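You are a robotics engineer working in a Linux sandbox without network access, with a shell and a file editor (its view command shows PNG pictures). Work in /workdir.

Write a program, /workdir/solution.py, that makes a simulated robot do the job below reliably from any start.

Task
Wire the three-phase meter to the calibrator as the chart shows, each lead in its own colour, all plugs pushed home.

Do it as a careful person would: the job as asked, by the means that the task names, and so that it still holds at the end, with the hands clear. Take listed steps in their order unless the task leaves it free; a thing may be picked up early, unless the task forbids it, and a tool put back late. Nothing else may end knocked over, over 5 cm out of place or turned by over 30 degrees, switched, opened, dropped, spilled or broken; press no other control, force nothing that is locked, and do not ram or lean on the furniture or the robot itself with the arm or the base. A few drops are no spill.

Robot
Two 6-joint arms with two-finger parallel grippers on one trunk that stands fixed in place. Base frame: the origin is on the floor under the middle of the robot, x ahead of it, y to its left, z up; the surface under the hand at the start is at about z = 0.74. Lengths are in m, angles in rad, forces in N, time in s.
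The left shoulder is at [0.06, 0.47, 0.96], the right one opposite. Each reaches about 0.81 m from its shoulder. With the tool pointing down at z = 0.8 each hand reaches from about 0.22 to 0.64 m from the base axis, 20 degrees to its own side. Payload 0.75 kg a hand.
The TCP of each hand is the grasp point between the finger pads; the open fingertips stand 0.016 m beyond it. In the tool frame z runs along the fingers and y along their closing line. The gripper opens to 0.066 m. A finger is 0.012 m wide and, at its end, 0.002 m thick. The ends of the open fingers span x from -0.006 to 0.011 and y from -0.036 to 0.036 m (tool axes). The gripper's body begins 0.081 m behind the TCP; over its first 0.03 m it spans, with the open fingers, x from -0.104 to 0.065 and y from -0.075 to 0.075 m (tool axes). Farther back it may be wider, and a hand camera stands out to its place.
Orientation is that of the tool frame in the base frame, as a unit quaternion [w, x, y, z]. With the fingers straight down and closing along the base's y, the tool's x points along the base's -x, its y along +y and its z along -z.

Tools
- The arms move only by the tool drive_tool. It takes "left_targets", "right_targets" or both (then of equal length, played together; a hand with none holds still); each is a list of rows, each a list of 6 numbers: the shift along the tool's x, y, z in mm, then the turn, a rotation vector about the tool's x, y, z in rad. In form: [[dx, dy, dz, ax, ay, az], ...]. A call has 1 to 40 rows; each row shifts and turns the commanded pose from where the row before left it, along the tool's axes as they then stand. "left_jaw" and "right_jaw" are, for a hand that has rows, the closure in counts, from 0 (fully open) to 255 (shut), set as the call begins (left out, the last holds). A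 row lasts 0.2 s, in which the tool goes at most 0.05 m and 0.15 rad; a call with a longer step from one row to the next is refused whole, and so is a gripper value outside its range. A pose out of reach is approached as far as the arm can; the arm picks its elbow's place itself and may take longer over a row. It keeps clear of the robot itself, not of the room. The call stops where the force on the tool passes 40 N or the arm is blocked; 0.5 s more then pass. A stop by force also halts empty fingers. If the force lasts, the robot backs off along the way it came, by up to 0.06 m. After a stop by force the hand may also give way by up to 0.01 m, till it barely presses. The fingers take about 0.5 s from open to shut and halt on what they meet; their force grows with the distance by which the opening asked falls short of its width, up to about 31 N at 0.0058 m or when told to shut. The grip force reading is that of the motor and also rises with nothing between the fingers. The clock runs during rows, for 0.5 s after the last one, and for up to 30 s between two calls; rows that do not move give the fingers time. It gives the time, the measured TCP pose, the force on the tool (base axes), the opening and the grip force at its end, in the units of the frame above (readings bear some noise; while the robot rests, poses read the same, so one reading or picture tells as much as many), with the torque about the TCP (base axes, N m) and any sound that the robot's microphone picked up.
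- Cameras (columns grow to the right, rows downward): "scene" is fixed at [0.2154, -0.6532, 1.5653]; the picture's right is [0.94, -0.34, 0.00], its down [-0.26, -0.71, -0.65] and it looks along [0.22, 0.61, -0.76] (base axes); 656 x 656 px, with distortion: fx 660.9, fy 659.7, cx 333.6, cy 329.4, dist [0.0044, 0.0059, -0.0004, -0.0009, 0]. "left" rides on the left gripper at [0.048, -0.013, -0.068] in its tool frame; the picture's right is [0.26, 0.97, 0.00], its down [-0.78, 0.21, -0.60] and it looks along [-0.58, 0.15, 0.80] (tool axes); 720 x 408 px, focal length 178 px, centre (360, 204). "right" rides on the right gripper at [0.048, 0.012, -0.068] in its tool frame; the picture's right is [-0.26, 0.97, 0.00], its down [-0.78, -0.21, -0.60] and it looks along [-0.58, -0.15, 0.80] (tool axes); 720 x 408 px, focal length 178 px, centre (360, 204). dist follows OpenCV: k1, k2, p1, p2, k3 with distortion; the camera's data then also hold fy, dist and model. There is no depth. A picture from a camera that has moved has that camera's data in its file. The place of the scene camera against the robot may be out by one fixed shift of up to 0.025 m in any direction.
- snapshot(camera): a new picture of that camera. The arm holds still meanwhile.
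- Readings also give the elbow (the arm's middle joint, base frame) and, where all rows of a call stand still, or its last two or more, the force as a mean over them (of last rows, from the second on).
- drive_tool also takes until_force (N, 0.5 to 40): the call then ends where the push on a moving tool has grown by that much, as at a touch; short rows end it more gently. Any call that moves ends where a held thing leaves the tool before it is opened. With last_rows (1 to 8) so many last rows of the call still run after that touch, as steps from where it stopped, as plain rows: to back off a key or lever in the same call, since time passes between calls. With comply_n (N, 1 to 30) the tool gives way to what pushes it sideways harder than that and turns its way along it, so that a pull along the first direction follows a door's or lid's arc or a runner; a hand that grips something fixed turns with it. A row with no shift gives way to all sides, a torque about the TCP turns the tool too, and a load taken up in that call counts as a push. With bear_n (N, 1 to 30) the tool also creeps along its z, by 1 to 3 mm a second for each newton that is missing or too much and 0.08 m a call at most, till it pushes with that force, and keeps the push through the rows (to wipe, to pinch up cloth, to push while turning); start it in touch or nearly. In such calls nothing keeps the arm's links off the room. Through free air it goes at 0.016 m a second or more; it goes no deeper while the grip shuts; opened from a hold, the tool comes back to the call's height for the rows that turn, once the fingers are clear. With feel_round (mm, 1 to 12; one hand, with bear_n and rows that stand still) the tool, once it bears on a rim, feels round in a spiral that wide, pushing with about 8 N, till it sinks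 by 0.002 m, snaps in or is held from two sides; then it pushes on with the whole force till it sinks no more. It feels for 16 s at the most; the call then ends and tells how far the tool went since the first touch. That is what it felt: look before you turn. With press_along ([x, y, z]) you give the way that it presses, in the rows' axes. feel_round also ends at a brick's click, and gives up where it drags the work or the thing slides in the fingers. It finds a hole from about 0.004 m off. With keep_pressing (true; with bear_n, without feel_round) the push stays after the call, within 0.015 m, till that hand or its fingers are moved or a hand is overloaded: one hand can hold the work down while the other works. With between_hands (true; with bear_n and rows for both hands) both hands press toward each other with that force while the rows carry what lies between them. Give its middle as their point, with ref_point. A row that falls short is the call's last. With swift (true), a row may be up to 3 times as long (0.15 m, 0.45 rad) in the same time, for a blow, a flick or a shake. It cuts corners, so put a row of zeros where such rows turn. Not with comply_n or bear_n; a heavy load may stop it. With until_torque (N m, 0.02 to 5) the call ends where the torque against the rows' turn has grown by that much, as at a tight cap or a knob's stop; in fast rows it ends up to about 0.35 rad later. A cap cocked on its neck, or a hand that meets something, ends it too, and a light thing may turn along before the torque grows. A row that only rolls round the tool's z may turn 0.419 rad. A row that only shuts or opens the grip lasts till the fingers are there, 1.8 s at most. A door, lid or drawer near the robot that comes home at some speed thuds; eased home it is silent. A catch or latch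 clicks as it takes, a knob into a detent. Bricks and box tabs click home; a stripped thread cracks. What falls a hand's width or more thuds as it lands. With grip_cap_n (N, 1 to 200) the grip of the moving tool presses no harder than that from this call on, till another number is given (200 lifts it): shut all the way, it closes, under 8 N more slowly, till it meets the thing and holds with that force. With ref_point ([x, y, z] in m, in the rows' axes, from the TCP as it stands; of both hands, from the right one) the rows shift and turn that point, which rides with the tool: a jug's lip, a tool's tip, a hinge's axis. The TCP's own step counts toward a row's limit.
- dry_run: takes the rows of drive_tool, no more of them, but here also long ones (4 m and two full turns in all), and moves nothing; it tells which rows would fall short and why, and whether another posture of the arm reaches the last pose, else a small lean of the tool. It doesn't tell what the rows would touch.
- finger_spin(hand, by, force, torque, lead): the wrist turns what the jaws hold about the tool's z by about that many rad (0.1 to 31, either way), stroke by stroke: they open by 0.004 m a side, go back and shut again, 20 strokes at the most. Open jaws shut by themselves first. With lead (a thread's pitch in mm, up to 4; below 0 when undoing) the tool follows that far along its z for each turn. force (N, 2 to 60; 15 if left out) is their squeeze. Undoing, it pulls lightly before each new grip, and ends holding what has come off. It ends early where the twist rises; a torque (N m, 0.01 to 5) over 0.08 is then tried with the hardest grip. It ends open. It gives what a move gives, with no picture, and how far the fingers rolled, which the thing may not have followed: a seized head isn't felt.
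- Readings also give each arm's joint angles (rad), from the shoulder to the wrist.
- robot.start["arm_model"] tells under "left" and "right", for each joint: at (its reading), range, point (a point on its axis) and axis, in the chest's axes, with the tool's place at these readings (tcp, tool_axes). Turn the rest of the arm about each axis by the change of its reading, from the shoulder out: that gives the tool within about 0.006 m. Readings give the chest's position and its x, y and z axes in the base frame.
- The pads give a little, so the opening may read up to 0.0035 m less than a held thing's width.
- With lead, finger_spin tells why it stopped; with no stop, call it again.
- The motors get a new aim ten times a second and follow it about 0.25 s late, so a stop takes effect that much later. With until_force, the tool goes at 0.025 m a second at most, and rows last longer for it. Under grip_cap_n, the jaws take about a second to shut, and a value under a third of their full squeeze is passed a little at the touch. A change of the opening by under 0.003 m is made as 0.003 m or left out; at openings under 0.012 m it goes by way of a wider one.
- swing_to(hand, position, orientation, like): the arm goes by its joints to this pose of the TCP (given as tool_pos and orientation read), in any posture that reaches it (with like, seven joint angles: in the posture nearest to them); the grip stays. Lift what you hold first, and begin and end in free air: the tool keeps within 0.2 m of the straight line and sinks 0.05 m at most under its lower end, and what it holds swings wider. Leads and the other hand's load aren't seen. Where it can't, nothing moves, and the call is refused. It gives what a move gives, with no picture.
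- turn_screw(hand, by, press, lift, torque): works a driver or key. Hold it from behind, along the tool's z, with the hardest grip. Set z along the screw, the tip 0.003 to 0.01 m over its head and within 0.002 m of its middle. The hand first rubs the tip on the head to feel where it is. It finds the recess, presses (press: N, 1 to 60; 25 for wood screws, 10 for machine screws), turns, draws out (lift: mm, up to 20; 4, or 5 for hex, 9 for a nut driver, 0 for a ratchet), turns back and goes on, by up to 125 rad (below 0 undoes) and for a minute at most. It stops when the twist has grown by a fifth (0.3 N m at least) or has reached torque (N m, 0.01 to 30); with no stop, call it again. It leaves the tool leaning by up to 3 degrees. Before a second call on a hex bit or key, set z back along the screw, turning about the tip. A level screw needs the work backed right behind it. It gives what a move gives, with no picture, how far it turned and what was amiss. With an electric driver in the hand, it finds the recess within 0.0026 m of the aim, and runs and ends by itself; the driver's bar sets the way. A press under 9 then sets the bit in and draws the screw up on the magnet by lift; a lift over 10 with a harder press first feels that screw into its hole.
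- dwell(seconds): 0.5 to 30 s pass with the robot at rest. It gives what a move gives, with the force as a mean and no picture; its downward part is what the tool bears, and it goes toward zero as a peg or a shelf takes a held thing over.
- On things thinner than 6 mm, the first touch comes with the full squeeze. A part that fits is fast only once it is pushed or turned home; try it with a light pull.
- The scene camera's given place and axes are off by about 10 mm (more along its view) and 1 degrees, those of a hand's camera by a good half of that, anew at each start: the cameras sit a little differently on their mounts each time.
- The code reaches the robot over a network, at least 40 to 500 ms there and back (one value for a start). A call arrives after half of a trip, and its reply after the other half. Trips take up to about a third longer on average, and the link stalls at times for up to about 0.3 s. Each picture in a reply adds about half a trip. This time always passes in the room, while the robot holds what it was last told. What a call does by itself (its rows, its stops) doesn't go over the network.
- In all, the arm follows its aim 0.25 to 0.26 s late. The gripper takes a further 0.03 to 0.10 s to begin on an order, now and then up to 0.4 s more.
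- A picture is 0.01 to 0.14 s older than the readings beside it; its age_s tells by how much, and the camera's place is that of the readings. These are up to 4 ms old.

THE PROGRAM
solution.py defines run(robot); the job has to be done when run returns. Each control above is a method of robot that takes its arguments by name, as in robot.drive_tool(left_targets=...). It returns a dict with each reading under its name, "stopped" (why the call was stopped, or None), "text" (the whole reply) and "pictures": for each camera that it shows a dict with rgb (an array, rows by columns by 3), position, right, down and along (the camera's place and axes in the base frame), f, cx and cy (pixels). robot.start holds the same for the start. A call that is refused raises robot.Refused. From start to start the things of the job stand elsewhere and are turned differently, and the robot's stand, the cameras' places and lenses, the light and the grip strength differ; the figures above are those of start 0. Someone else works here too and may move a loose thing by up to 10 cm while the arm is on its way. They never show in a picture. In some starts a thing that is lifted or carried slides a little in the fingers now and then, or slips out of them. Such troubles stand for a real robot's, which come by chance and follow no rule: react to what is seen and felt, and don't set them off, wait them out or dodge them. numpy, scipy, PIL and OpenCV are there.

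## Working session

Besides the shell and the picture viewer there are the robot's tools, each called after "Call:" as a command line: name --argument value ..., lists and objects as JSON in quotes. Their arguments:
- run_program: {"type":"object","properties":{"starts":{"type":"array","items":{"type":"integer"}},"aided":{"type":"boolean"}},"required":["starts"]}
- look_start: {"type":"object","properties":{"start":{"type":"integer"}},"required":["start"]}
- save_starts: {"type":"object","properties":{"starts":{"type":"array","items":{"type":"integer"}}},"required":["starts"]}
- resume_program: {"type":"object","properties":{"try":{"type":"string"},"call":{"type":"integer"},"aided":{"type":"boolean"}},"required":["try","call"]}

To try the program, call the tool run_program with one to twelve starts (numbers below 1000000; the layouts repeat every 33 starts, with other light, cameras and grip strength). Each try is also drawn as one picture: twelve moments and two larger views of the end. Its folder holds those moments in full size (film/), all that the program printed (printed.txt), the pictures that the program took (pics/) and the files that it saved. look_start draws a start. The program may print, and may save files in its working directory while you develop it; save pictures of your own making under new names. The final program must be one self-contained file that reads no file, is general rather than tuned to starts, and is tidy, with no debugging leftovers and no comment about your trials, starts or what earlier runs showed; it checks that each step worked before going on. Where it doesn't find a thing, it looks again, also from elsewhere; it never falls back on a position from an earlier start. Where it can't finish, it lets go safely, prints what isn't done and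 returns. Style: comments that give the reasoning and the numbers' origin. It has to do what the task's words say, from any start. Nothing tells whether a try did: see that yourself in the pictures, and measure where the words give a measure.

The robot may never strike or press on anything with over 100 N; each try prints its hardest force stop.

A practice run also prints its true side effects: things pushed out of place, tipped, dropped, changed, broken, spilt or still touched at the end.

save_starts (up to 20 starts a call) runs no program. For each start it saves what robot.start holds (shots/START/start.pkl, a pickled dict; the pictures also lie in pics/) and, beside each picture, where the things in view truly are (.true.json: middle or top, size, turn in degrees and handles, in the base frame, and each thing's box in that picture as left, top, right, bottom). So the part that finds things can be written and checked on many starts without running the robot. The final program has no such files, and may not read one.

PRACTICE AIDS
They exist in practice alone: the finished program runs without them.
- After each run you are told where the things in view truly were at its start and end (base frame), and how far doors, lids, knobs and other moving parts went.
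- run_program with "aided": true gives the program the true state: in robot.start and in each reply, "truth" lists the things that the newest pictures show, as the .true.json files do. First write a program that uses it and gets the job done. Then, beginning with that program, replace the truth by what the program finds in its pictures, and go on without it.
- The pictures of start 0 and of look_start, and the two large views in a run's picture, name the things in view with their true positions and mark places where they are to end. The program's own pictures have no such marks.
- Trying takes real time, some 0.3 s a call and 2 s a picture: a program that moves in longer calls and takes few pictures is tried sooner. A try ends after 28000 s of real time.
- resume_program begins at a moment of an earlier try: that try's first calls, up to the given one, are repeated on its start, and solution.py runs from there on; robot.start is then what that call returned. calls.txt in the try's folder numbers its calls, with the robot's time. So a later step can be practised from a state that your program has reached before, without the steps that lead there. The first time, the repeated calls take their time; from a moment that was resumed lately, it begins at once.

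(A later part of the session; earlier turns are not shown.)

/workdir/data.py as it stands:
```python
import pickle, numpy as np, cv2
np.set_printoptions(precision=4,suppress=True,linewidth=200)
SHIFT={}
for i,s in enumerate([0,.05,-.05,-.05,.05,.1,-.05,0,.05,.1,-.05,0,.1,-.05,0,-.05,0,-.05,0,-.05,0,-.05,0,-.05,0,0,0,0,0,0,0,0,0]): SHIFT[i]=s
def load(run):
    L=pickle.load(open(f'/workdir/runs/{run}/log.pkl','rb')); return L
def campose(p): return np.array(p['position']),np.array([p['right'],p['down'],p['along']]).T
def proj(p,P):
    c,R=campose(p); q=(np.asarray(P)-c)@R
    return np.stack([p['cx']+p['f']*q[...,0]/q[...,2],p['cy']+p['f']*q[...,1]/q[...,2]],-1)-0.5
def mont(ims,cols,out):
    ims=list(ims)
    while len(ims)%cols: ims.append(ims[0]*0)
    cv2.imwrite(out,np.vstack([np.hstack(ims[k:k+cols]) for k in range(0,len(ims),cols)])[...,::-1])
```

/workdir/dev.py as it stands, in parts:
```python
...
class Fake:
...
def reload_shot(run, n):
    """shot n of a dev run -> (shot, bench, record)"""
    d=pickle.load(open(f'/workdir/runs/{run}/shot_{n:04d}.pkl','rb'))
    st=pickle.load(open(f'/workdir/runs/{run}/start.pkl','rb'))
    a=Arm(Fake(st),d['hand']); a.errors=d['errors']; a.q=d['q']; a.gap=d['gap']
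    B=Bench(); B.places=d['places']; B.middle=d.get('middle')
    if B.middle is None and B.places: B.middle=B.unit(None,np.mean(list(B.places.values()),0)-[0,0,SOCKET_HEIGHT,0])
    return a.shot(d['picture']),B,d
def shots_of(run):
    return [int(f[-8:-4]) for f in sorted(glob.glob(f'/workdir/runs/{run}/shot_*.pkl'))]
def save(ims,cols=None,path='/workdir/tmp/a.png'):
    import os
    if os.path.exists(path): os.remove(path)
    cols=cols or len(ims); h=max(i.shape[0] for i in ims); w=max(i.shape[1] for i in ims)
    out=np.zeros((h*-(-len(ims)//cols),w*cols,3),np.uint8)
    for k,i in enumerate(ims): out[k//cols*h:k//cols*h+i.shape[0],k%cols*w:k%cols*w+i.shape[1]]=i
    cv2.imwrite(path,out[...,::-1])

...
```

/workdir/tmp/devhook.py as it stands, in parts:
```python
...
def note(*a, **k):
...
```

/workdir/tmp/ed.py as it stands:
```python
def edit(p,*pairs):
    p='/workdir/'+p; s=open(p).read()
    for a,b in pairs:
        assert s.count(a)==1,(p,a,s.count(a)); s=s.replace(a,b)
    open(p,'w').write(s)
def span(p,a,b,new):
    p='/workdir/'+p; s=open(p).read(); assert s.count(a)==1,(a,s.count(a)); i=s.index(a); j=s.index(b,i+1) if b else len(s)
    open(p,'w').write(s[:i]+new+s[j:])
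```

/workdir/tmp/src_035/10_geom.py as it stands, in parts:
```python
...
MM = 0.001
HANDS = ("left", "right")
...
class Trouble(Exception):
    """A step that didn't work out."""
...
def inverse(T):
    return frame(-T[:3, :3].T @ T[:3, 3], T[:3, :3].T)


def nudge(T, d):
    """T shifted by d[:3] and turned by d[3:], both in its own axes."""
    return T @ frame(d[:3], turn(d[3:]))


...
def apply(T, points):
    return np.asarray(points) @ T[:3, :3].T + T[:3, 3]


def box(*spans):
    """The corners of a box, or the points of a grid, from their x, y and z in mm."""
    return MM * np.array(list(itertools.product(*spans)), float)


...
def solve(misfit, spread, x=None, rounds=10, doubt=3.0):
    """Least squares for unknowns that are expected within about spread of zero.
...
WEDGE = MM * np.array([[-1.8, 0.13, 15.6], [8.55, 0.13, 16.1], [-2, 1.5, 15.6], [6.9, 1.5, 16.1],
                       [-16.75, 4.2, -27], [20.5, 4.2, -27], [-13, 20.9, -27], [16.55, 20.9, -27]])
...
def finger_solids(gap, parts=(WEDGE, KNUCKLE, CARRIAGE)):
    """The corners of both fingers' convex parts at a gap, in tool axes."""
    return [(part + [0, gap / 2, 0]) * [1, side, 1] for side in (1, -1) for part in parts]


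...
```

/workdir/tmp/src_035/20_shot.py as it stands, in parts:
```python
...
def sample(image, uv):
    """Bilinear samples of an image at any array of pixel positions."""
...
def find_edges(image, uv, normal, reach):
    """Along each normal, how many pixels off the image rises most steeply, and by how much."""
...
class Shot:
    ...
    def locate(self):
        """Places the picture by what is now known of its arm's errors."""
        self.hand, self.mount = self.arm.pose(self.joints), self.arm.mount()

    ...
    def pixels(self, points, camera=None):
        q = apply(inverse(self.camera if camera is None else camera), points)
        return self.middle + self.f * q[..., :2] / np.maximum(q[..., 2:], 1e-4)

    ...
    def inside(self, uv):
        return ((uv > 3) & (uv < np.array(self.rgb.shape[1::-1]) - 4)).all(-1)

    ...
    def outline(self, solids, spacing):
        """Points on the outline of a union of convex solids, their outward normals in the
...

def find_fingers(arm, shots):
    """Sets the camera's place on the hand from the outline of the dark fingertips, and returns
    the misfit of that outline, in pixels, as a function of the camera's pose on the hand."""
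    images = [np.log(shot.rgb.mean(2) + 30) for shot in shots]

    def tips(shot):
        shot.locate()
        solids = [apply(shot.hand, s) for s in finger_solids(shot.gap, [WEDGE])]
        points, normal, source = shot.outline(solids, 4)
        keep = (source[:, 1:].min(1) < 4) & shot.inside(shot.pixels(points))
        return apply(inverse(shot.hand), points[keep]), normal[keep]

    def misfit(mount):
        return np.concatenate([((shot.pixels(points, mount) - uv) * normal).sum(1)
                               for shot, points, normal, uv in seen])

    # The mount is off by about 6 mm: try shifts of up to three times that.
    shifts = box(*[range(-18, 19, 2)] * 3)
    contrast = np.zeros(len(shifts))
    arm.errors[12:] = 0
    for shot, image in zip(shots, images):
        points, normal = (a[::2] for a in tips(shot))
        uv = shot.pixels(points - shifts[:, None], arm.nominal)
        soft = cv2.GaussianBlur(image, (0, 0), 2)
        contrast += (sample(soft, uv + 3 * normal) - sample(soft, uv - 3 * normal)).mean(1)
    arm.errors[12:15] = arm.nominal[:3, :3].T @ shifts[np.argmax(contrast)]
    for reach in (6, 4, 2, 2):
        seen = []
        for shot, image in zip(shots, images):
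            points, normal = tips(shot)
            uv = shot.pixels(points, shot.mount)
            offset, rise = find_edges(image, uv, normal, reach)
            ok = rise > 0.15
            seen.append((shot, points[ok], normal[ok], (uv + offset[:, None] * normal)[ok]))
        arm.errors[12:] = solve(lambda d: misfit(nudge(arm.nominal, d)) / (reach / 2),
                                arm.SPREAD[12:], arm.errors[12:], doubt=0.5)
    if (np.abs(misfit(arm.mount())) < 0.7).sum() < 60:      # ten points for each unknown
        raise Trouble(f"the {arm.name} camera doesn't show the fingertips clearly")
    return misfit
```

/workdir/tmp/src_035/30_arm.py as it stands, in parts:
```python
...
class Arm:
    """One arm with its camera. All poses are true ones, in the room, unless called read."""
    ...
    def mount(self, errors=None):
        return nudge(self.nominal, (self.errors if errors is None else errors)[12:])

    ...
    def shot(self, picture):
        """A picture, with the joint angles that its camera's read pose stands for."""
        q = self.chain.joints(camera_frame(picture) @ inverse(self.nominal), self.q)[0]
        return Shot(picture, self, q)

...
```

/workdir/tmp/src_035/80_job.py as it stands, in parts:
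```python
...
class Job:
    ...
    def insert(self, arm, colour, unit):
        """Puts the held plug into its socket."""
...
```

Call:
run_program --starts '[137]' --aided true

```text
start 137: the program ran to its end; ended at 466 s after 213 calls; force stops 0; side effects: cal kit is still touched; picture: runs/036_start137/film.png
truly, at the start (base frame, m): red lead middle [0.434, 0.341, 0.751]; red plug middle [0.559, 0.355, 0.754], turned -90.0 degrees; red plug middle [0.559, 0.327, 0.754], turned -90.0 degrees; yellow lead middle [0.434, -0.225, 0.751]; yellow plug middle [0.559, -0.211, 0.754], turned -90.0 degrees; yellow plug middle [0.559, -0.239, 0.754], turned -90.0 degrees; blue lead middle [0.434, 0.397, 0.751]; blue plug middle [0.559, 0.411, 0.754], turned -90.0 degrees; blue plug middle [0.559, 0.383, 0.754], turned -90.0 degrees; black lead middle [0.434, -0.337, 0.751]; black plug middle [0.559, -0.323, 0.754], turned -90.0 degrees; black plug middle [0.559, -0.351, 0.754], turned -90.0 degrees; green lead middle [0.434, 0.285, 0.751]; green plug middle [0.559, 0.299, 0.754], turned -90.0 degrees; green plug middle [0.559, 0.271, 0.754], turned -90.0 degrees; white lead middle [0.434, -0.281, 0.751]
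truly, at the end (base frame, m): red lead middle [0.434, 0.341, 0.751]; red plug middle [0.559, 0.355, 0.754], turned -90.0 degrees; red plug middle [0.559, 0.327, 0.754], turned -90.0 degrees; yellow lead middle [0.415, 0.049, 0.767]; yellow plug middle [0.514, 0.183, 0.784], turned -90.0 degrees; yellow plug middle [0.513, -0.091, 0.784], turned -91.0 degrees; blue lead middle [0.434, 0.397, 0.751]; blue plug middle [0.56, 0.411, 0.754], turned -90.0 degrees; blue plug middle [0.56, 0.383, 0.754], turned -90.0 degrees; black lead middle [0.434, -0.337, 0.751]; black plug middle [0.56, -0.323, 0.754], turned -90.0 degrees; black plug middle [0.56, -0.351, 0.754], turned -90.0 degrees; green lead middle [0.434, 0.285, 0.751]; green plug middle [0.56, 0.299, 0.754], turned -90.0 degrees; green plug middle [0.56, 0.271, 0.754], turned -90.0 degrees; white lead middle [0.434, -0.281, 0.751]
the fingers met something beside the yellow plug
the fingers met something beside the green plug
~~^^^^^^^^^^^^^^^^^^^
  File "solution.py", line 1693, in attempt
    note("TROUBLE", trouble)
    ~~~~^^^^^^^^^^^^^^^^^^^^
  File "solution.py", line 1785, in note
    raise Enough
<run_path>.Enough
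```

```bash
cd /workdir && grep -v "see \|locate" runs/036_start137/note.txt | cut -c1-220 | head -70; echo; grep -h calibrated runs/029_start38/note.txt | cut -c1-250
```

```text
25 44s calibrated right 65 [0.07 0.22] [  0.32  -4.84   3.24 -21.05 -15.81  33.1   -0.02   0.04  -0.03   0.26  -0.6   -0.17   1.52  -1.29   3.28   3.44   3.32   3.41]
50 93s calibrated left 68 [0.09 0.25] [ -9.48  -4.81   0.57  23.85  11.37 -11.94   1.21  -1.03   0.57   2.59  -1.07  -5.08   1.67  -0.46   6.72  -7.22  -4.58   0.96]
52 99s chart {'red': (0, 1), 'yellow': (1, 3), 'blue': (2, 4), 'black': (3, 0), 'green': (4, 5), 'white': (5, 2)}
54 102s chart {'red': (0, 1), 'yellow': (1, 3), 'blue': (2, 4), 'black': (3, 0), 'green': (4, 5), 'white': (5, 2)}
63 119s order ['yellow', 'green', 'red', 'blue', 'white', 'black'] [2, 2, 2, 2, 2, 2]
63 119s checkpoint
66 146s refind 0 [-0.17  0.08  0.   -0.24]
69 155s refind 1 [-0.37  0.17  0.   -0.58]
73 162s found yellow <558.5 -211.1 756.5 | 0.5 -1.2 0.0> <558.5 -239.1 756.4 | -0.4 -1.0 0.2>
73 162s step yellow 0 <558.5 -211.1 756.5 | 0.5 -1.2 0.0> [2.43, 8.16, 16.4, 6.13] left False
77 172s spot <375.5 10.0 756.2 | 0.0 0.0 40.0> 7.491
80 179s close yellow <557.7 -211.2 756.4 | 0.4 0.8 0.2> <-0.8 -0.1 -0.1 | -0.1 2.0 0.2> 0.9775
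80 179s cost 11.87
84 187s down [ 0.7   2.39 -0.36] [-3.9 -1.6  0.7] tilt/roll [-21.87   6.  ]
85 189s shut 0.0121 <1.1 0.0 15.2 | -0.0 -157.0 -0.0>
88 197s   truth held [ 1.14  1.88 -0.81] -50 91 believed [-49.89   0.03]
88 197s in hand yellow <1.6 0.2 -0.2 | -0.1 1.3 0.1> 0.6267 0.726 0.0121
90 201s laid yellow <377.5 12.4 758.4 | 0.1 -0.7 40.1> [2.2 0.6 1.1]
93 208s checkpoint
96 216s refind 0 [ 0.07  0.15 -0.    0.19]
99 225s refind 1 [-0.87  0.42  0.    5.37]
107 240s found yellow <380.2 17.2 756.2 | -9.1 -13.4 65.1> <557.4 -237.7 756.4 | -0.2 -1.0 -20.0>
107 240s step yellow 1 <557.4 -237.7 756.4 | -0.2 -1.0 -20.0> [0.42, 8.16, 16.21, 0.17] right True
109 245s track 1 [0 2 3 4] [-0.28 -0.13 -0.    0.29] [0.2  0.06 0.02 0.15]
109 245s ring yellow 1 0.9026
112 251s close yellow <556.8 -237.5 756.1 | -1.0 -0.2 -20.7> <-0.7 -0.0 -0.3 | -1.0 0.7 -0.7> 0.75
112 251s cost 0
116 260s down [ 0.69  0.96 -0.62] [-3.  -2.   1.4] tilt/roll [-22.   0.]
117 261s shut 0.0121 <0.9 0.0 13.4 | -0.0 -158.4 -0.0>
120 268s   truth held [ 0.61  0.07 -1.38] -89 90 believed [-89.78   0.39]
120 268s in hand yellow <1.8 -0.2 -0.0 | -0.0 -0.0 0.0> 0.8182 0.8333 0.0117
125 276s glide <-20.8 0.2 -0.8 | 0.1 0.1 -0.2> [-3.3 -2.7  0.2] tilt/roll [-21.58   0.03]
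126 279s enter <-9.9 -0.8 -0.6 | -0.2 0.2 0.3> [-9.03 -4.69  1.22]
127 282s TEXT ['heard: snap']
127 282s push 8 <1.8 -0.3 -1.4 | -0.2 -0.4 0.1> [-2.62  4.77  4.08] True
132 291s track 1 [2 4] [ 0.7   0.07  0.   -0.54] [0.07 0.06]
132 291s ring yellow 1 0.4394
132 291s examine yellow 1 <-0.9 0.1 -0.0 | 20.1 0.9 -0.4> 0.9589 empty False
132 291s judged yellow 1 True 0.0009357
132 291s checkpoint
135 299s refind 0 [-0.    0.16 -0.   -2.51]
139 306s found yellow <381.0 18.2 756.2 | -2.0 -1.0 63.0>
139 306s step yellow 0 <381.0 18.2 756.2 | -2.0 -1.0 63.0> [0.27] left True
141 311s track 0 [0 1 2 5] [-0.16  0.08 -0.01 -0.05] [0.14 0.12 0.13 0.11]
141 311s ring yellow 0 0.8766
144 317s close yellow <380.7 18.3 756.1 | -2.4 -1.2 63.9> <-0.0 0.3 -0.0 | -0.4 0.1 0.9> 0.9271
144 317s cost 3.6
148 325s down [ 0.64  1.24 -4.27] [-3.9  3.4  7.4] tilt/roll [-21.5 -12. ]
148 325s TROUBLE the fingers met something beside the yellow plug
151 331s checkpoint
153 335s refind 0 [ 1.09  0.35 -0.   10.5 ]
157 342s found yellow <381.0 18.2 756.0 | 58.6 31.1 58.9>
157 342s step yellow 0 <381.0 18.2 756.0 | 58.6 31.1 58.9> [0.27] left True
159 347s track 0 [0 1 2 5] [ 0.45  0.03  0.   -2.24] [0.05 0.08 0.18 0.15]
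159 347s ring yellow 0 0.8754
162 353s close yellow <380.9 18.4 756.2 | -2.6 -0.9 62.5> <0.2 0.2 -0.1 | -65.5 4.2 -3.3> 0.9053
162 353s cost 3.6
166 360s down [-0.11  0.26 -3.8 ] [-2.8  0.8  6.2] tilt/roll [-21.5 -12. ]
167 362s shut 0.0121 <0.6 0.0 19.0 | -0.0 -157.4 -0.0>
170 369s   truth held [ 0.84  2.22 -2.17] -91 90 believed [-89.46   0.33]
170 369s in hand yellow <-2.8 0.8 0.8 | 0.1 7.6 -0.5> 0.5281 0.6364 0.0121
175 378s glide <-20.8 -0.4 0.4 | 5.6 -0.1 -0.0> [-2.2  2.5  0.9] tilt/roll [-30.05   5.87]
176 380s enter <-14.8 -0.5 -2.7 | 6.3 0.6 0.0> [-12.46   3.12   2.21]
179 385s   truth held [ 3.99  1.47 -1.77] -90 97 believed [-89.72  -0.01]
179 385s in hand yellow <1.7 0.5 0.0 | 0.1 -0.5 -0.1> 0.6757 0.7051 0.0117
179 385s track 0 [5] [ 0.06 -0.23  0.    0.28] [0.02]
184 392s glide <-19.8 0.7 -0.8 | 5.9 -0.0 0.1> [-2.2  2.7  1.7] tilt/roll [-29.59   5.73]
185 395s enter <-13.5 0.2 -2.3 | 6.2 0.7 -0.2> [-8.84  3.28 -0.03]
186 398s push 8 <-9.8 -0.5 -2.5 | 5.8 1.1 0.3> [-16.83   0.86   2.95] False
187 402s push 11 <-9.4 -0.5 -2.3 | 6.0 1.3 0.3> [-15.51   0.11   0.37] False

25 36s calibrated right 62 [0.11 0.24] [  0.14  -5.16   1.66 -20.08 -14.94  28.1   -0.01   0.01  -0.    -0.23   0.14  -0.6   -3.94   5.02  11.67   2.95 -11.24   3.44]
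50 78s calibrated left 73 [0.15 0.41] [ -9.71  -3.86  -0.96  24.37  12.91 -31.64   1.07   0.8    0.69   0.01  -0.66   0.07   0.63  -5.42   0.93   5.87  -8.83   0.41]
```

```bash
cd /workdir && cat dev.py; ls runs/036_start137/shot_* | head -16 | tr '\n' ' '
```

```text
import sys, glob, types, time
from data import *
S=types.ModuleType('S'); exec(compile(''.join(open(f).read() for f in sorted(glob.glob('/workdir/src/*.py'))),'/workdir/solution.py','exec'),S.__dict__)
S.note=lambda *a,**k: NOTES.append(a)
NOTES=[]
globals().update({k:v for k,v in S.__dict__.items() if not k.startswith('__')})
GAP={'f100':.0401,'f255':0.,'xfer':.0269,'far':.013,'near':.013,'pre':.0269,'pre2':.0269,'f150':.0269}
class Fake:
    def __init__(s,start): s.start=start
def survey(run):
    L=load(run); arms={h:Arm(Fake(L[0][2]),h) for h in HANDS}; shots={h:[] for h in HANDS}
    for n,c,r in L[1:]:
        a=arms[c]; a.gap=GAP.get(n,.066); s=a.shot(r['pictures'][c]); s.name=n; s.truth=r.get('truth'); shots[c].append(s)
    return arms,shots
def calibrated(run,names=('look2','look0','look1','cal','far','near','xfer'),verbose=False):
    arms,shots=survey(run); B=Bench()
    for h in ('right','left'):
        a=arms[h]; B.fingers[a]=find_fingers(a,[s for s in shots[h] if s.name in('f100','look3','f150')])
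        use=[s for n in names for s in shots[h] if s.name==n]
        for k,s in enumerate(use):
            s.locate()
            if k==0: assert B.discover(s)
            else: B.measure(s,12*MM if k<5 else 6*MM)
            if k<5 or k==len(use)-1: B.adjust()
        for s in use: s.locate(); B.measure(s,3*MM)
        R=B.adjust(); r=np.abs(np.concatenate([v for s,v in R.items() if s.arm is a])); f=B.fingers[a](a.mount())
        if verbose: print(run,h[0],len(r)//2,'med %.2f p90 %.2f'%(np.median(r),np.percentile(r,90)),'fing %.2f'%np.median(np.abs(f)),(a.errors*1000).round(1))
    for h in HANDS:
        for s in shots[h]: s.locate()
    return arms,shots,B
def cached(run):
    try: e,pl=pickle.load(open(f'/workdir/tmp/cal_{run}.pkl','rb'))
    except FileNotFoundError:
        arms,shots,B=calibrated(run); e,pl={h:arms[h].errors for h in HANDS},B.places; pickle.dump((e,pl),open(f'/workdir/tmp/cal_{run}.pkl','wb'))
    arms,shots=survey(run); B=Bench(); B.places=pl
    for h in HANDS:
        arms[h].errors=e[h]
        for s in shots[h]: s.locate()
    return arms,shots,B
RUNS=[f'010_start{s}' for s in(1,3,5,13)]+[f'009_start{s}' for s in (1,3,5,7,13,20)]
PLUG_Y={'blue':(.311,.283),'red':(.255,.227),'green':(.199,.171),'yellow':(-.311,-.339),'white':(-.367,-.395),'black':(-.423,-.451)}
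def true_plugs(B,col):
    """initial plugs in the calibrated frame (relative to the units)"""
    if col in('blue','red','green'): T,y0=B.unit(0),.0345
    else: T,y0=B.unit(1),-.1755
    return [T@frame([.0321,y-y0-.0006,-.0295]) for y in PLUG_Y[col]]
def crop_overlay(s,poses,centre=None,half=70,sc=4,gamma=1.0,img=None,cols=[(255,0,255),(0,255,255),(255,255,0)]):
    c=s.pixels((poses[0] if centre is None else centre)[:3,3]).round().astype(int)
    im=s.rgb if img is None else np.repeat(img[...,None],3,2)
    M=np.array([[sc,0,-(c[0]-half)*sc+(sc-1)/2],[0,sc,-(c[1]-half)*sc+(sc-1)/2]],float)
    im=cv2.warpAffine(im,M,(2*half*sc,2*half*sc),flags=cv2.INTER_CUBIC)
    im=(255*(im.clip(0,255)/255)**gamma).astype(np.uint8)
    for k,P in enumerate(poses):
        pts,n,_=s.outline([apply(P,q) for q in PLUG]+[apply(P,prism(15,30,2,2))],2.5)
        for uv,v in zip(s.pixels(pts)@M[:,:2].T+M[:,2],s.visible(pts)):
            if v: cv2.circle(im,(int(round(uv[0])),int(round(uv[1]))),1,cols[k%len(cols)],-1)
    return im[::-1,::-1].copy()

def reload_shot(run, n):
    """shot n of a dev run -> (shot, bench, record)"""
    d=pickle.load(open(f'/workdir/runs/{run}/shot_{n:04d}.pkl','rb'))
    st=pickle.load(open(f'/workdir/runs/{run}/start.pkl','rb'))
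    a=Arm(Fake(st),d['hand']); a.errors=d['errors']; a.q=d['q']; a.gap=d['gap']
    B=Bench(); B.places=d['places']; B.middle=d.get('middle')
    if B.middle is None and B.places: B.middle=B.unit(None,np.mean(list(B.places.values()),0)-[0,0,SOCKET_HEIGHT,0])
    return a.shot(d['picture']),B,d
def shots_of(run):
    return [int(f[-8:-4]) for f in sorted(glob.glob(f'/workdir/runs/{run}/shot_*.pkl'))]
def save(ims,cols=None,path='/workdir/tmp/a.png'):
    import os
    if os.path.exists(path): os.remove(path)
    cols=cols or len(ims); h=max(i.shape[0] for i in ims); w=max(i.shape[1] for i in ims)
    out=np.zeros((h*-(-len(ims)//cols),w*cols,3),np.uint8)
    for k,i in enumerate(ims): out[k//cols*h:k//cols*h+i.shape[0],k%cols*w:k%cols*w+i.shape[1]]=i
    cv2.imwrite(path,out[...,::-1])

def fmt(v):
    if isinstance(v,np.ndarray) and v.shape==(4,4):
        return "<%.1f %.1f %.1f yaw %.0f up %.0f>"%(*(v[:3,3]*1000),np.degrees(heading(v)),np.degrees(np.arcsin(v[2,0])))
    return "%.2f"%v if isinstance(v,float) else str(v)
def job_of(run,n):
    s,B,d=reload_shot(run,n); J=Job.__new__(Job); J.bench=B; J.fitted=d['fitted']; J.held=d['held']; J.grip=d['grip']; J.wiring=d['wiring']; J.mistaken=[]
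    return s,J,d
runs/036_start137/shot_0003.pkl runs/036_start137/shot_0005.pkl runs/036_start137/shot_0007.pkl runs/036_start137/shot_0009.pkl runs/036_start137/shot_0011.pkl runs/036_start137/shot_0013.pkl runs/036_start137/shot_0015.pkl runs/036_start137/shot_0017.pkl runs/036_start137/shot_0019.pkl runs/036_start137/shot_0021.pkl runs/036_start137/shot_0023.pkl runs/036_start137/shot_0025.pkl runs/036_start137/shot_0028.pkl runs/036_start137/shot_0030.pkl runs/036_start137/shot_0032.pkl runs/036_start137/shot_0034.pkl 
```

```bash
cd /workdir && cat > tmp/fing.py <<'E'
import sys; sys.path.insert(0,'/workdir')
from dev import *
np.set_printoptions(precision=2,suppress=True,linewidth=200)
def pair(run,hand):
    ns=[n for n in shots_of(run)[:30]]
    out=[]
    for n in ns:
        d=pickle.load(open(f'/workdir/runs/{run}/shot_{n:04d}.pkl','rb'))
        if d['hand']==hand and d['gap']<0.05: out.append(n)
        if len(out)==2: break
    s0,_,_=reload_shot(run,out[0]); a=s0.arm; a.errors=np.zeros(18)
    d=pickle.load(open(f'/workdir/runs/{run}/shot_{out[1]:04d}.pkl','rb')); a.gap=d['gap']; s1=a.shot(d['picture'])
    return a,[s0,s1]
def over(s,sc=4):
    s.locate(); pts,n,src=s.outline([apply(s.hand,q) for q in finger_solids(s.gap,[WEDGE])],3)
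    c=s.pixels(apply(s.hand,[0,0,0.005])).round().astype(int); hw,hh=100,60
    M=np.array([[sc,0,-(c[0]-hw)*sc+(sc-1)/2],[0,sc,-(c[1]-hh)*sc+(sc-1)/2]],float)
    im=cv2.warpAffine(s.rgb,M,(2*hw*sc,2*hh*sc),flags=cv2.INTER_CUBIC); im=(255*(im.clip(0,255)/255)**0.6).astype(np.uint8)
    for uv in s.pixels(pts)@M[:,:2].T+M[:,2]: cv2.circle(im,(int(round(uv[0])),int(round(uv[1]))),1,(255,0,255),-1)
    return im[::-1,::-1].copy()
if __name__=='__main__':
    ims=[]
    for arg in sys.argv[1:]:
        run,hand=arg.split(':'); a,shots=pair(run,hand); f=find_fingers(a,shots); r=np.abs(f(a.mount()))
        print(run,hand,a.errors[12:]*1000,len(r),(r<.7).sum(),np.median(r)); ims+=[over(s) for s in shots]
    save(ims,2)
E
OMP_NUM_THREADS=1 python tmp/fing.py 036_start137:left 036_start137:right
```

```text
036_start137 left [ 1.47 -0.48  7.4  -3.87 -2.27  1.7 ] 224 178 0.32688853626088665
036_start137 right [ 2.05 -1.24  3.18  4.02 -2.16  4.1 ] 209 203 0.1471852976792212
```

View /workdir/tmp/a.png

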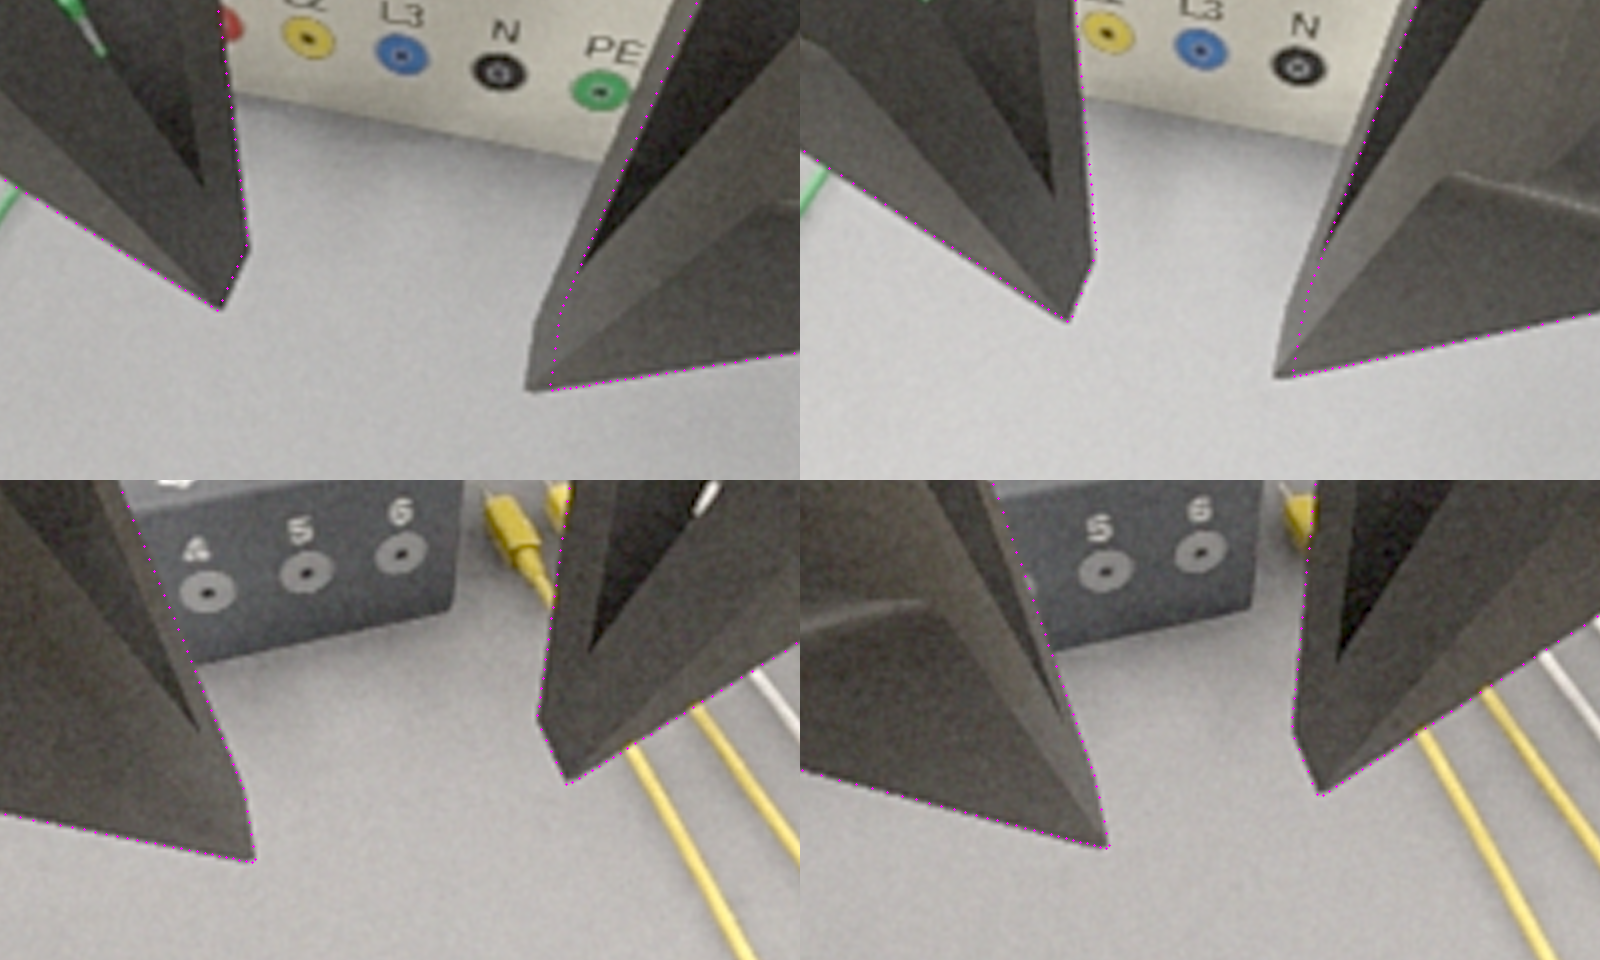

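Call:
save_starts --starts '[48,101,137,232,346,436,580,664,789,903,1234,4326]'

```text
shots/48: start.pkl, pics/000_scene.true.json, pics/000_right.true.json, pics/000_left.true.json
shots/101: start.pkl, pics/000_scene.true.json, pics/000_right.true.json, pics/000_left.true.json
shots/137: start.pkl, pics/000_scene.true.json, pics/000_right.true.json, pics/000_left.true.json
shots/232: start.pkl, pics/000_scene.true.json, pics/000_right.true.json, pics/000_left.true.json
shots/346: start.pkl, pics/000_scene.true.json, pics/000_right.true.json, pics/000_left.true.json
shots/436: start.pkl, pics/000_scene.true.json, pics/000_right.true.json, pics/000_left.true.json
shots/580: start.pkl, pics/000_scene.true.json, pics/000_right.true.json, pics/000_left.true.json
shots/664: start.pkl, pics/000_scene.true.json, pics/000_right.true.json, pics/000_left.true.json
shots/789: start.pkl, pics/000_scene.true.json, pics/000_right.true.json, pics/000_left.true.json
shots/903: start.pkl, pics/000_scene.true.json, pics/000_right.true.json, pics/000_left.true.json
shots/1234: start.pkl, pics/000_scene.true.json, pics/000_right.true.json, pics/000_left.true.json
shots/4326: start.pkl, pics/000_scene.true.json, pics/000_right.true.json, pics/000_left.true.json
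```

```bash
cd /workdir && cat > tmp/fing2.py <<'E'
import sys,json; sys.path.insert(0,'/workdir'); sys.path.insert(0,'/workdir/tmp')
from fing import *
def pair035(run,hand):
    st=pickle.load(open(f'/workdir/shots/{run.split("start")[1]}/start.pkl','rb')); a=Arm(Fake(st),hand)
    fs=sorted((f for f in glob.glob(f'/workdir/runs/{run}/pics/*_{hand}.png') if not f.split('/')[-1].startswith('000')),key=lambda f:int(f.split('/')[-1].split('_')[0]))[:2]
    out=[]
    for f,g in zip(fs,(.0401,.0269)):
        p=json.load(open(f[:-4]+'.json')); p['rgb']=cv2.imread(f)[...,::-1]; a.gap=g; out.append(a.shot(p))
    return a,out
def cases():
    done=set()
    for run in sorted(glob.glob('/workdir/runs/02[789]*')+glob.glob('/workdir/runs/03[0356]*')):
        run=run.split('/')[-1]; s=run.split('start')[1]
        if s in done: continue
        done.add(s)
        for hand in HANDS: yield run,hand,*(pair035 if run.startswith('035') else pair)(run,hand)
if __name__=='__main__':
    out={}
    for run,hand,a,shots in cases():
        t=time.time(); f=find_fingers(a,shots); r=np.abs(f(a.mount())); out[run,hand]=a.errors[12:].copy()
        print(run,hand[0],a.errors[12:]*1000,len(r),'%.2f %.2f %.1fs'%((r<.7).mean(),np.median(r),time.time()-t))
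    pickle.dump(out,open(f'/workdir/tmp/fing_{sys.argv[1]}.pkl','wb'))
E
OMP_NUM_THREADS=1 python tmp/fing2.py old | sort -k10,10 | awk '{print $0}' | sed 's/\[ */[/' | python -c "
import sys
L=[l for l in sys.stdin]; L.sort(key=lambda l: float(l.split()[-3])); print(''.join(L[:14]),len(L)); print(L[len(L)//2])"
```

```text
035_start137 l [1.4  -0.52  7.52 -4.1  -1.81  1.41] 224 0.81 0.34 0.1s
029_start1005 l [-4.19  2.98 -2.72  2.68  4.22 -0.09] 183 0.90 0.15 0.1s
027_start9 r [4.46  6.2  -5.73  4.29  0.47 -3.74] 170 0.90 0.13 0.1s
029_start467 r [1.97 -4.51 -4.08  6.54 -6.27  0.61] 192 0.90 0.19 0.1s
027_start2 l [-6.96 -1.56  1.79  3.78 -1.37 -3.76] 198 0.91 0.21 0.1s
029_start14 l [-5.07 -1.23  3.37 -1.01  2.45  1.28] 213 0.92 0.19 0.1s
029_start215 l [-4.84 -3.79 -0.49 -7.27  0.25  1.99] 189 0.92 0.20 0.1s
035_start1234 l [-0.24 -0.67 -6.45 -1.2   5.1   0.74] 178 0.92 0.15 0.1s
035_start436 l [-4.57  0.67 14.38 -9.27  2.93 -2.09] 252 0.92 0.22 0.1s
035_start48 l [-3.45  -5.06   8.85  -4.38  -4.69 -10.77] 224 0.92 0.19 0.1s
035_start789 r [3.16 -2.28  5.33  5.56  1.89  3.66] 214 0.93 0.15 0.1s
035_start664 r [4.26 -1.12 11.52  2.71  0.41 -2.39] 244 0.93 0.21 0.1s
029_start34 l [-3.49  1.91 12.83  1.32  1.99  4.66] 247 0.94 0.17 0.1s
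027_start2 r [1.81  -2.   -10.28 -17.06  -3.32  -9.02] 168 0.94 0.12 0.1s
 64
027_start7 r [-0.09  2.3   4.21  2.71 -7.48  2.64] 203 0.98 0.13 0.1s
```

```bash
cd /workdir/tmp && python - <<'E'
from ed import *
span('src/20_shot.py','def find_fingers(arm, shots):',None,'''def find_fingers(arm, shots):
    """Sets the camera's place on the hand from the outline of the dark fingertips, and returns
    the misfit of that outline, in pixels, as a function of the camera's pose on the hand."""
    # The 80 added keeps edges among the fingers' own dark tones from counting like their outline.
    images = [np.log(shot.rgb.mean(2) + 80) for shot in shots]

    def tips(shot):
        shot.locate()
        solids = [apply(shot.hand, s) for s in finger_solids(shot.gap, [WEDGE])]
        points, normal, source = shot.outline(solids, 4)
        keep = (source[:, 1:].min(1) < 4) & shot.inside(shot.pixels(points))
        return apply(inverse(shot.hand), points[keep]), normal[keep]

    def refined(shift):
        """From a shift of the mount: the share of the outline that fits, the errors, the misfit."""
        def misfit(mount):
            return np.concatenate([((shot.pixels(points, mount) - uv) * normal).sum(1)
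                                   for shot, points, normal, uv in seen])

        arm.errors[12:] = np.r_[arm.nominal[:3, :3].T @ shift, 0, 0, 0]
        for reach in (6, 4, 2, 2):
            seen, count = [], 0
            for shot, image in zip(shots, images):
                points, normal = tips(shot)
                uv = shot.pixels(points, shot.mount)
                offset, rise = find_edges(image, uv, normal, reach)
                ok, count = rise > 0.09, count + len(rise)
                seen.append((shot, points[ok], normal[ok], (uv + offset[:, None] * normal)[ok]))
            arm.errors[12:] = solve(lambda d: misfit(nudge(arm.nominal, d)) / (reach / 2),
                                    arm.SPREAD[12:], arm.errors[12:], doubt=0.5)
        return (np.abs(misfit(arm.mount())) < 0.7).sum() / max(count, 1), arm.errors[12:].copy(), misfit

    # The mount is off by about 6 mm: try shifts of up to three times that.
    shifts = box(*[range(-18, 19, 2)] * 3)
    contrast = np.zeros(len(shifts))
    arm.errors[12:] = 0
    for shot, image in zip(shots, images):
        points, normal = (a[::2] for a in tips(shot))
        uv = shot.pixels(points - shifts[:, None], arm.nominal)
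        soft = cv2.GaussianBlur(image, (0, 0), 2)
        contrast += (sample(soft, uv + 3 * normal) - sample(soft, uv - 3 * normal)).mean(1)
    # The fingers are hollow, and a hollow's edge can pass for the outline: several shifts compete.
    fits = []
    for _ in range(6):
        shift = shifts[np.argmax(contrast)]
        contrast[np.linalg.norm(shifts - shift, axis=1) < 4.5 * MM] = -np.inf
        fits.append(refined(shift))
    share, arm.errors[12:], misfit = max(fits, key=first)
    note("fingers", share)
    if share < 0.7:     # before the dark meter, a part of the outline doesn't show
        raise Trouble(f"the {arm.name} camera doesn't show the fingertips clearly")
    return misfit
''')
E
cd /workdir; cat > tmp/fing3.py <<'E'
from fing2 import *
rng=np.random.default_rng(int(sys.argv[1])); old=pickle.load(open('/workdir/tmp/fing_old.pkl','rb'))
for k,(run,hand,a,shots) in enumerate(cases()):
    if k%2!=int(sys.argv[1])%2: continue
    NOTES.clear(); f=find_fingers(a,shots); share=NOTES[-1][1]; M=a.mount(); e=a.errors[12:].copy()
    tip=lambda M: apply(inverse(M),[0.003,0,0.014])
    d0=np.linalg.norm(tip(M)-tip(nudge(a.nominal,old[run,hand])))*1000
    ds=[];sh=[]
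    for _ in range(4):
        a.nominal=nudge(M,rng.normal(size=6)*([.0055]*3+[.009]*3))
        try: find_fingers(a,shots); ds.append(np.linalg.norm(tip(M)-tip(a.mount()))*1000)
        except Trouble: ds.append(-1)
        sh.append(NOTES[-1][1])
    print(run,hand[0],'share %.2f  vs old %.1f mm; perturbed'%(share,d0),np.round(ds,1),np.round(sh,2))
E
cd tmp; (OMP_NUM_THREADS=1 python fing3.py 0 > f0.txt &  OMP_NUM_THREADS=1 python fing3.py 1 > f1.txt; wait); cat f0.txt f1.txt | sort -k4,4 | head -70
```

```text
035_start48 l share 0.85  vs old 0.1 mm; perturbed [0.1 0.1 0.1 0. ] [0.85 0.85 0.85 0.85]
028_start11 r share 0.86  vs old 0.1 mm; perturbed [0.  0.1 0.  0.1] [0.86 0.87 0.86 0.87]
029_start215 l share 0.86  vs old 0.1 mm; perturbed [0.2 0.2 0.2 0.1] [0.87 0.87 0.83 0.86]
035_start436 r share 0.86  vs old 0.2 mm; perturbed [0.1 0.1 0.1 0.1] [0.86 0.87 0.86 0.88]
029_start1005 l share 0.87  vs old 0.2 mm; perturbed [0.2 0.1 0.1 0.2] [0.86 0.87 0.87 0.83]
035_start1234 l share 0.87  vs old 0.2 mm; perturbed [0.  0.1 0.1 0.2] [0.88 0.89 0.88 0.89]
027_start2 l share 0.88  vs old 0.0 mm; perturbed [0.  0.1 0.1 0.2] [0.88 0.88 0.89 0.87]
027_start4 r share 0.88  vs old 0.1 mm; perturbed [0.1 0.1 0.  0.1] [0.86 0.87 0.87 0.87]
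029_start215 r share 0.88  vs old 0.1 mm; perturbed [0.1 0.1 0.2 0.1] [0.89 0.88 0.86 0.87]
029_start467 r share 0.88  vs old 0.2 mm; perturbed [0.  0.1 0.1 0.2] [0.88 0.88 0.88 0.88]
035_start789 r share 0.88  vs old 0.1 mm; perturbed [0.1 0.1 0.1 0. ] [0.88 0.88 0.88 0.88]
027_start7 r share 0.89  vs old 0.3 mm; perturbed [0.  0.2 0.  0. ] [0.89 0.91 0.89 0.89]
028_start12 r share 0.89  vs old 0.0 mm; perturbed [0.1 0.1 0.1 0.1] [0.88 0.89 0.89 0.89]
027_start2 r share 0.90  vs old 0.1 mm; perturbed [0.2 0.1 0.1 0.2] [0.91 0.91 0.92 0.91]
028_start8 r share 0.90  vs old 0.1 mm; perturbed [0.  0.1 0.1 0.1] [0.9  0.91 0.91 0.91]
029_start14 r share 0.90  vs old 0.1 mm; perturbed [0.  0.1 0.1 0. ] [0.89 0.9  0.89 0.9 ]
029_start15 r share 0.90  vs old 0.1 mm; perturbed [0.1 0.2 0.1 0. ] [0.9  0.91 0.91 0.9 ]
035_start346 r share 0.90  vs old 0.0 mm; perturbed [0.  0.1 0.1 0.1] [0.91 0.92 0.91 0.92]
035_start664 r share 0.90  vs old 0.2 mm; perturbed [0.  0.  0.1 0. ] [0.91 0.91 0.89 0.9 ]
035_start903 r share 0.90  vs old 0.1 mm; perturbed [0.1 0.1 0.1 0.1] [0.92 0.9  0.9  0.9 ]
027_start9 r share 0.91  vs old 0.0 mm; perturbed [0.1 0.1 0.1 0.1] [0.92 0.93 0.91 0.92]
029_start108 r share 0.91  vs old 0.1 mm; perturbed [0.1 0.  0.1 0.1] [0.91 0.91 0.91 0.9 ]
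029_start14 l share 0.91  vs old 0.2 mm; perturbed [0.1 0.2 0.1 0.1] [0.9  0.89 0.9  0.9 ]
029_start15 l share 0.91  vs old 0.1 mm; perturbed [0.1 0.  0.1 0. ] [0.91 0.91 0.9  0.91]
029_start2022 r share 0.91  vs old 0.2 mm; perturbed [0.  0.  0.  0.1] [0.92 0.92 0.92 0.91]
029_start331 r share 0.91  vs old 0.0 mm; perturbed [0.  0.1 0.1 0.1] [0.91 0.9  0.91 0.91]
035_start1234 r share 0.91  vs old 0.3 mm; perturbed [0.2 0.1 0.2 0.1] [0.91 0.9  0.9  0.91]
029_start1005 r share 0.92  vs old 0.2 mm; perturbed [0.  0.1 0.1 0.1] [0.93 0.93 0.93 0.93]
029_start34 r share 0.92  vs old 0.3 mm; perturbed [0.  0.  0.1 0.1] [0.92 0.92 0.93 0.93]
029_start73 r share 0.92  vs old 0.1 mm; perturbed [0.1 0.  0.1 0. ] [0.92 0.92 0.92 0.92]
035_start232 r share 0.92  vs old 0.2 mm; perturbed [0.  0.1 0.1 0.1] [0.91 0.91 0.92 0.92]
035_start101 r share 0.93  vs old 0.3 mm; perturbed [0.4 0.1 0.2 0.2] [0.92 0.93 0.93 0.94]
035_start137 r share 0.93  vs old 0.2 mm; perturbed [0.1 0.1 0.  0.1] [0.92 0.92 0.93 0.92]
035_start436 l share 0.93  vs old 0.2 mm; perturbed [0.1 0.1 0.  0.2] [0.93 0.93 0.93 0.92]
028_start6 r share 0.94  vs old 0.1 mm; perturbed [0.  0.1 0.1 0.1] [0.94 0.94 0.94 0.94]
029_start34 l share 0.94  vs old 0.2 mm; perturbed [0.  0.1 0.  0.1] [0.94 0.95 0.94 0.95]
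035_start580 l share 0.94  vs old 0.2 mm; perturbed [0.  0.1 0.1 0.1] [0.94 0.94 0.94 0.94]
029_start38 r share 0.95  vs old 0.1 mm; perturbed [0.1 0.  0.  0. ] [0.95 0.95 0.95 0.94]
035_start232 l share 0.95  vs old 0.0 mm; perturbed [0.  0.  0.1 0. ] [0.95 0.95 0.95 0.95]
035_start48 r share 0.95  vs old 0.1 mm; perturbed [0.1 0.  0.1 0.1] [0.96 0.94 0.94 0.94]
028_start11 l share 0.96  vs old 0.0 mm; perturbed [0.1 0.1 0.  0.1] [0.95 0.95 0.96 0.96]
028_start6 l share 0.96  vs old 0.1 mm; perturbed [0.1 0.  0.1 0.1] [0.96 0.96 0.96 0.96]
029_start10 l share 0.96  vs old 0.2 mm; perturbed [0.  0.1 0.1 0. ] [0.96 0.96 0.96 0.96]
029_start10 r share 0.96  vs old 0.0 mm; perturbed [0.1 0.2 0.1 0. ] [0.96 0.97 0.97 0.96]
035_start4326 r share 0.96  vs old 0.0 mm; perturbed [0.  0.2 0.  0.1] [0.96 0.96 0.96 0.96]
035_start789 l share 0.96  vs old 0.0 mm; perturbed [0.1 0.1 0.1 0.1] [0.96 0.96 0.96 0.96]
027_start4 l share 0.97  vs old 0.2 mm; perturbed [0.  0.  0.1 0.1] [0.97 0.98 0.99 0.97]
027_start7 l share 0.97  vs old 0.1 mm; perturbed [0.  0.1 0.1 0.1] [0.97 0.97 0.97 0.96]
029_start331 l share 0.97  vs old 0.1 mm; perturbed [0.  0.1 0.1 0.1] [0.97 0.97 0.97 0.96]
029_start108 l share 0.98  vs old 0.2 mm; perturbed [0.2 0.1 0.1 0. ] [0.98 0.97 0.98 0.97]
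029_start2022 l share 0.98  vs old 0.2 mm; perturbed [0.  0.  0.  0.1] [0.98 0.98 0.99 0.99]
029_start38 l share 0.98  vs old 0.2 mm; perturbed [0.1 0.1 0.1 0.2] [0.97 0.98 0.98 0.98]
035_start346 l share 0.98  vs old 0.2 mm; perturbed [0.1 0.  0.  0.1] [0.98 0.98 0.98 0.98]
035_start4326 l share 0.98  vs old 0.2 mm; perturbed [0.1 0.1 0.3 0.1] [0.98 0.98 0.96 0.97]
035_start580 r share 0.98  vs old 0.0 mm; perturbed [0.1 0.1 0.1 0. ] [0.98 0.97 0.97 0.97]
035_start664 l share 0.98  vs old 0.1 mm; perturbed [0.2 0.1 0.2 0.1] [0.98 0.99 0.99 0.99]
028_start12 l share 0.99  vs old 0.2 mm; perturbed [0.  0.  0.1 0.1] [0.99 0.99 0.99 0.99]
028_start8 l share 0.99  vs old 0.3 mm; perturbed [0.  0.1 0.  0.1] [0.99 0.99 0.99 0.99]
029_start467 l share 0.99  vs old 0.0 mm; perturbed [0.  0.1 0.  0.1] [0.99 0.99 0.99 0.99]
029_start73 l share 0.99  vs old 0.4 mm; perturbed [0.1 0.  0.1 0.5] [0.99 0.99 0.99 0.96]
035_start101 l share 0.99  vs old 0.1 mm; perturbed [0.1 0.  0.1 0. ] [0.99 0.99 0.98 0.98]
027_start9 l share 1.00  vs old 0.3 mm; perturbed [0.  0.  0.1 0. ] [0.99 1.   1.   1.  ]
035_start137 l share 1.00  vs old 7.9 mm; perturbed [0.  0.1 0.1 0.1] [1. 1. 1. 1.]
035_start903 l share 1.00  vs old 0.2 mm; perturbed [0.  0.1 0.1 0.1] [1. 1. 1. 1.]
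```

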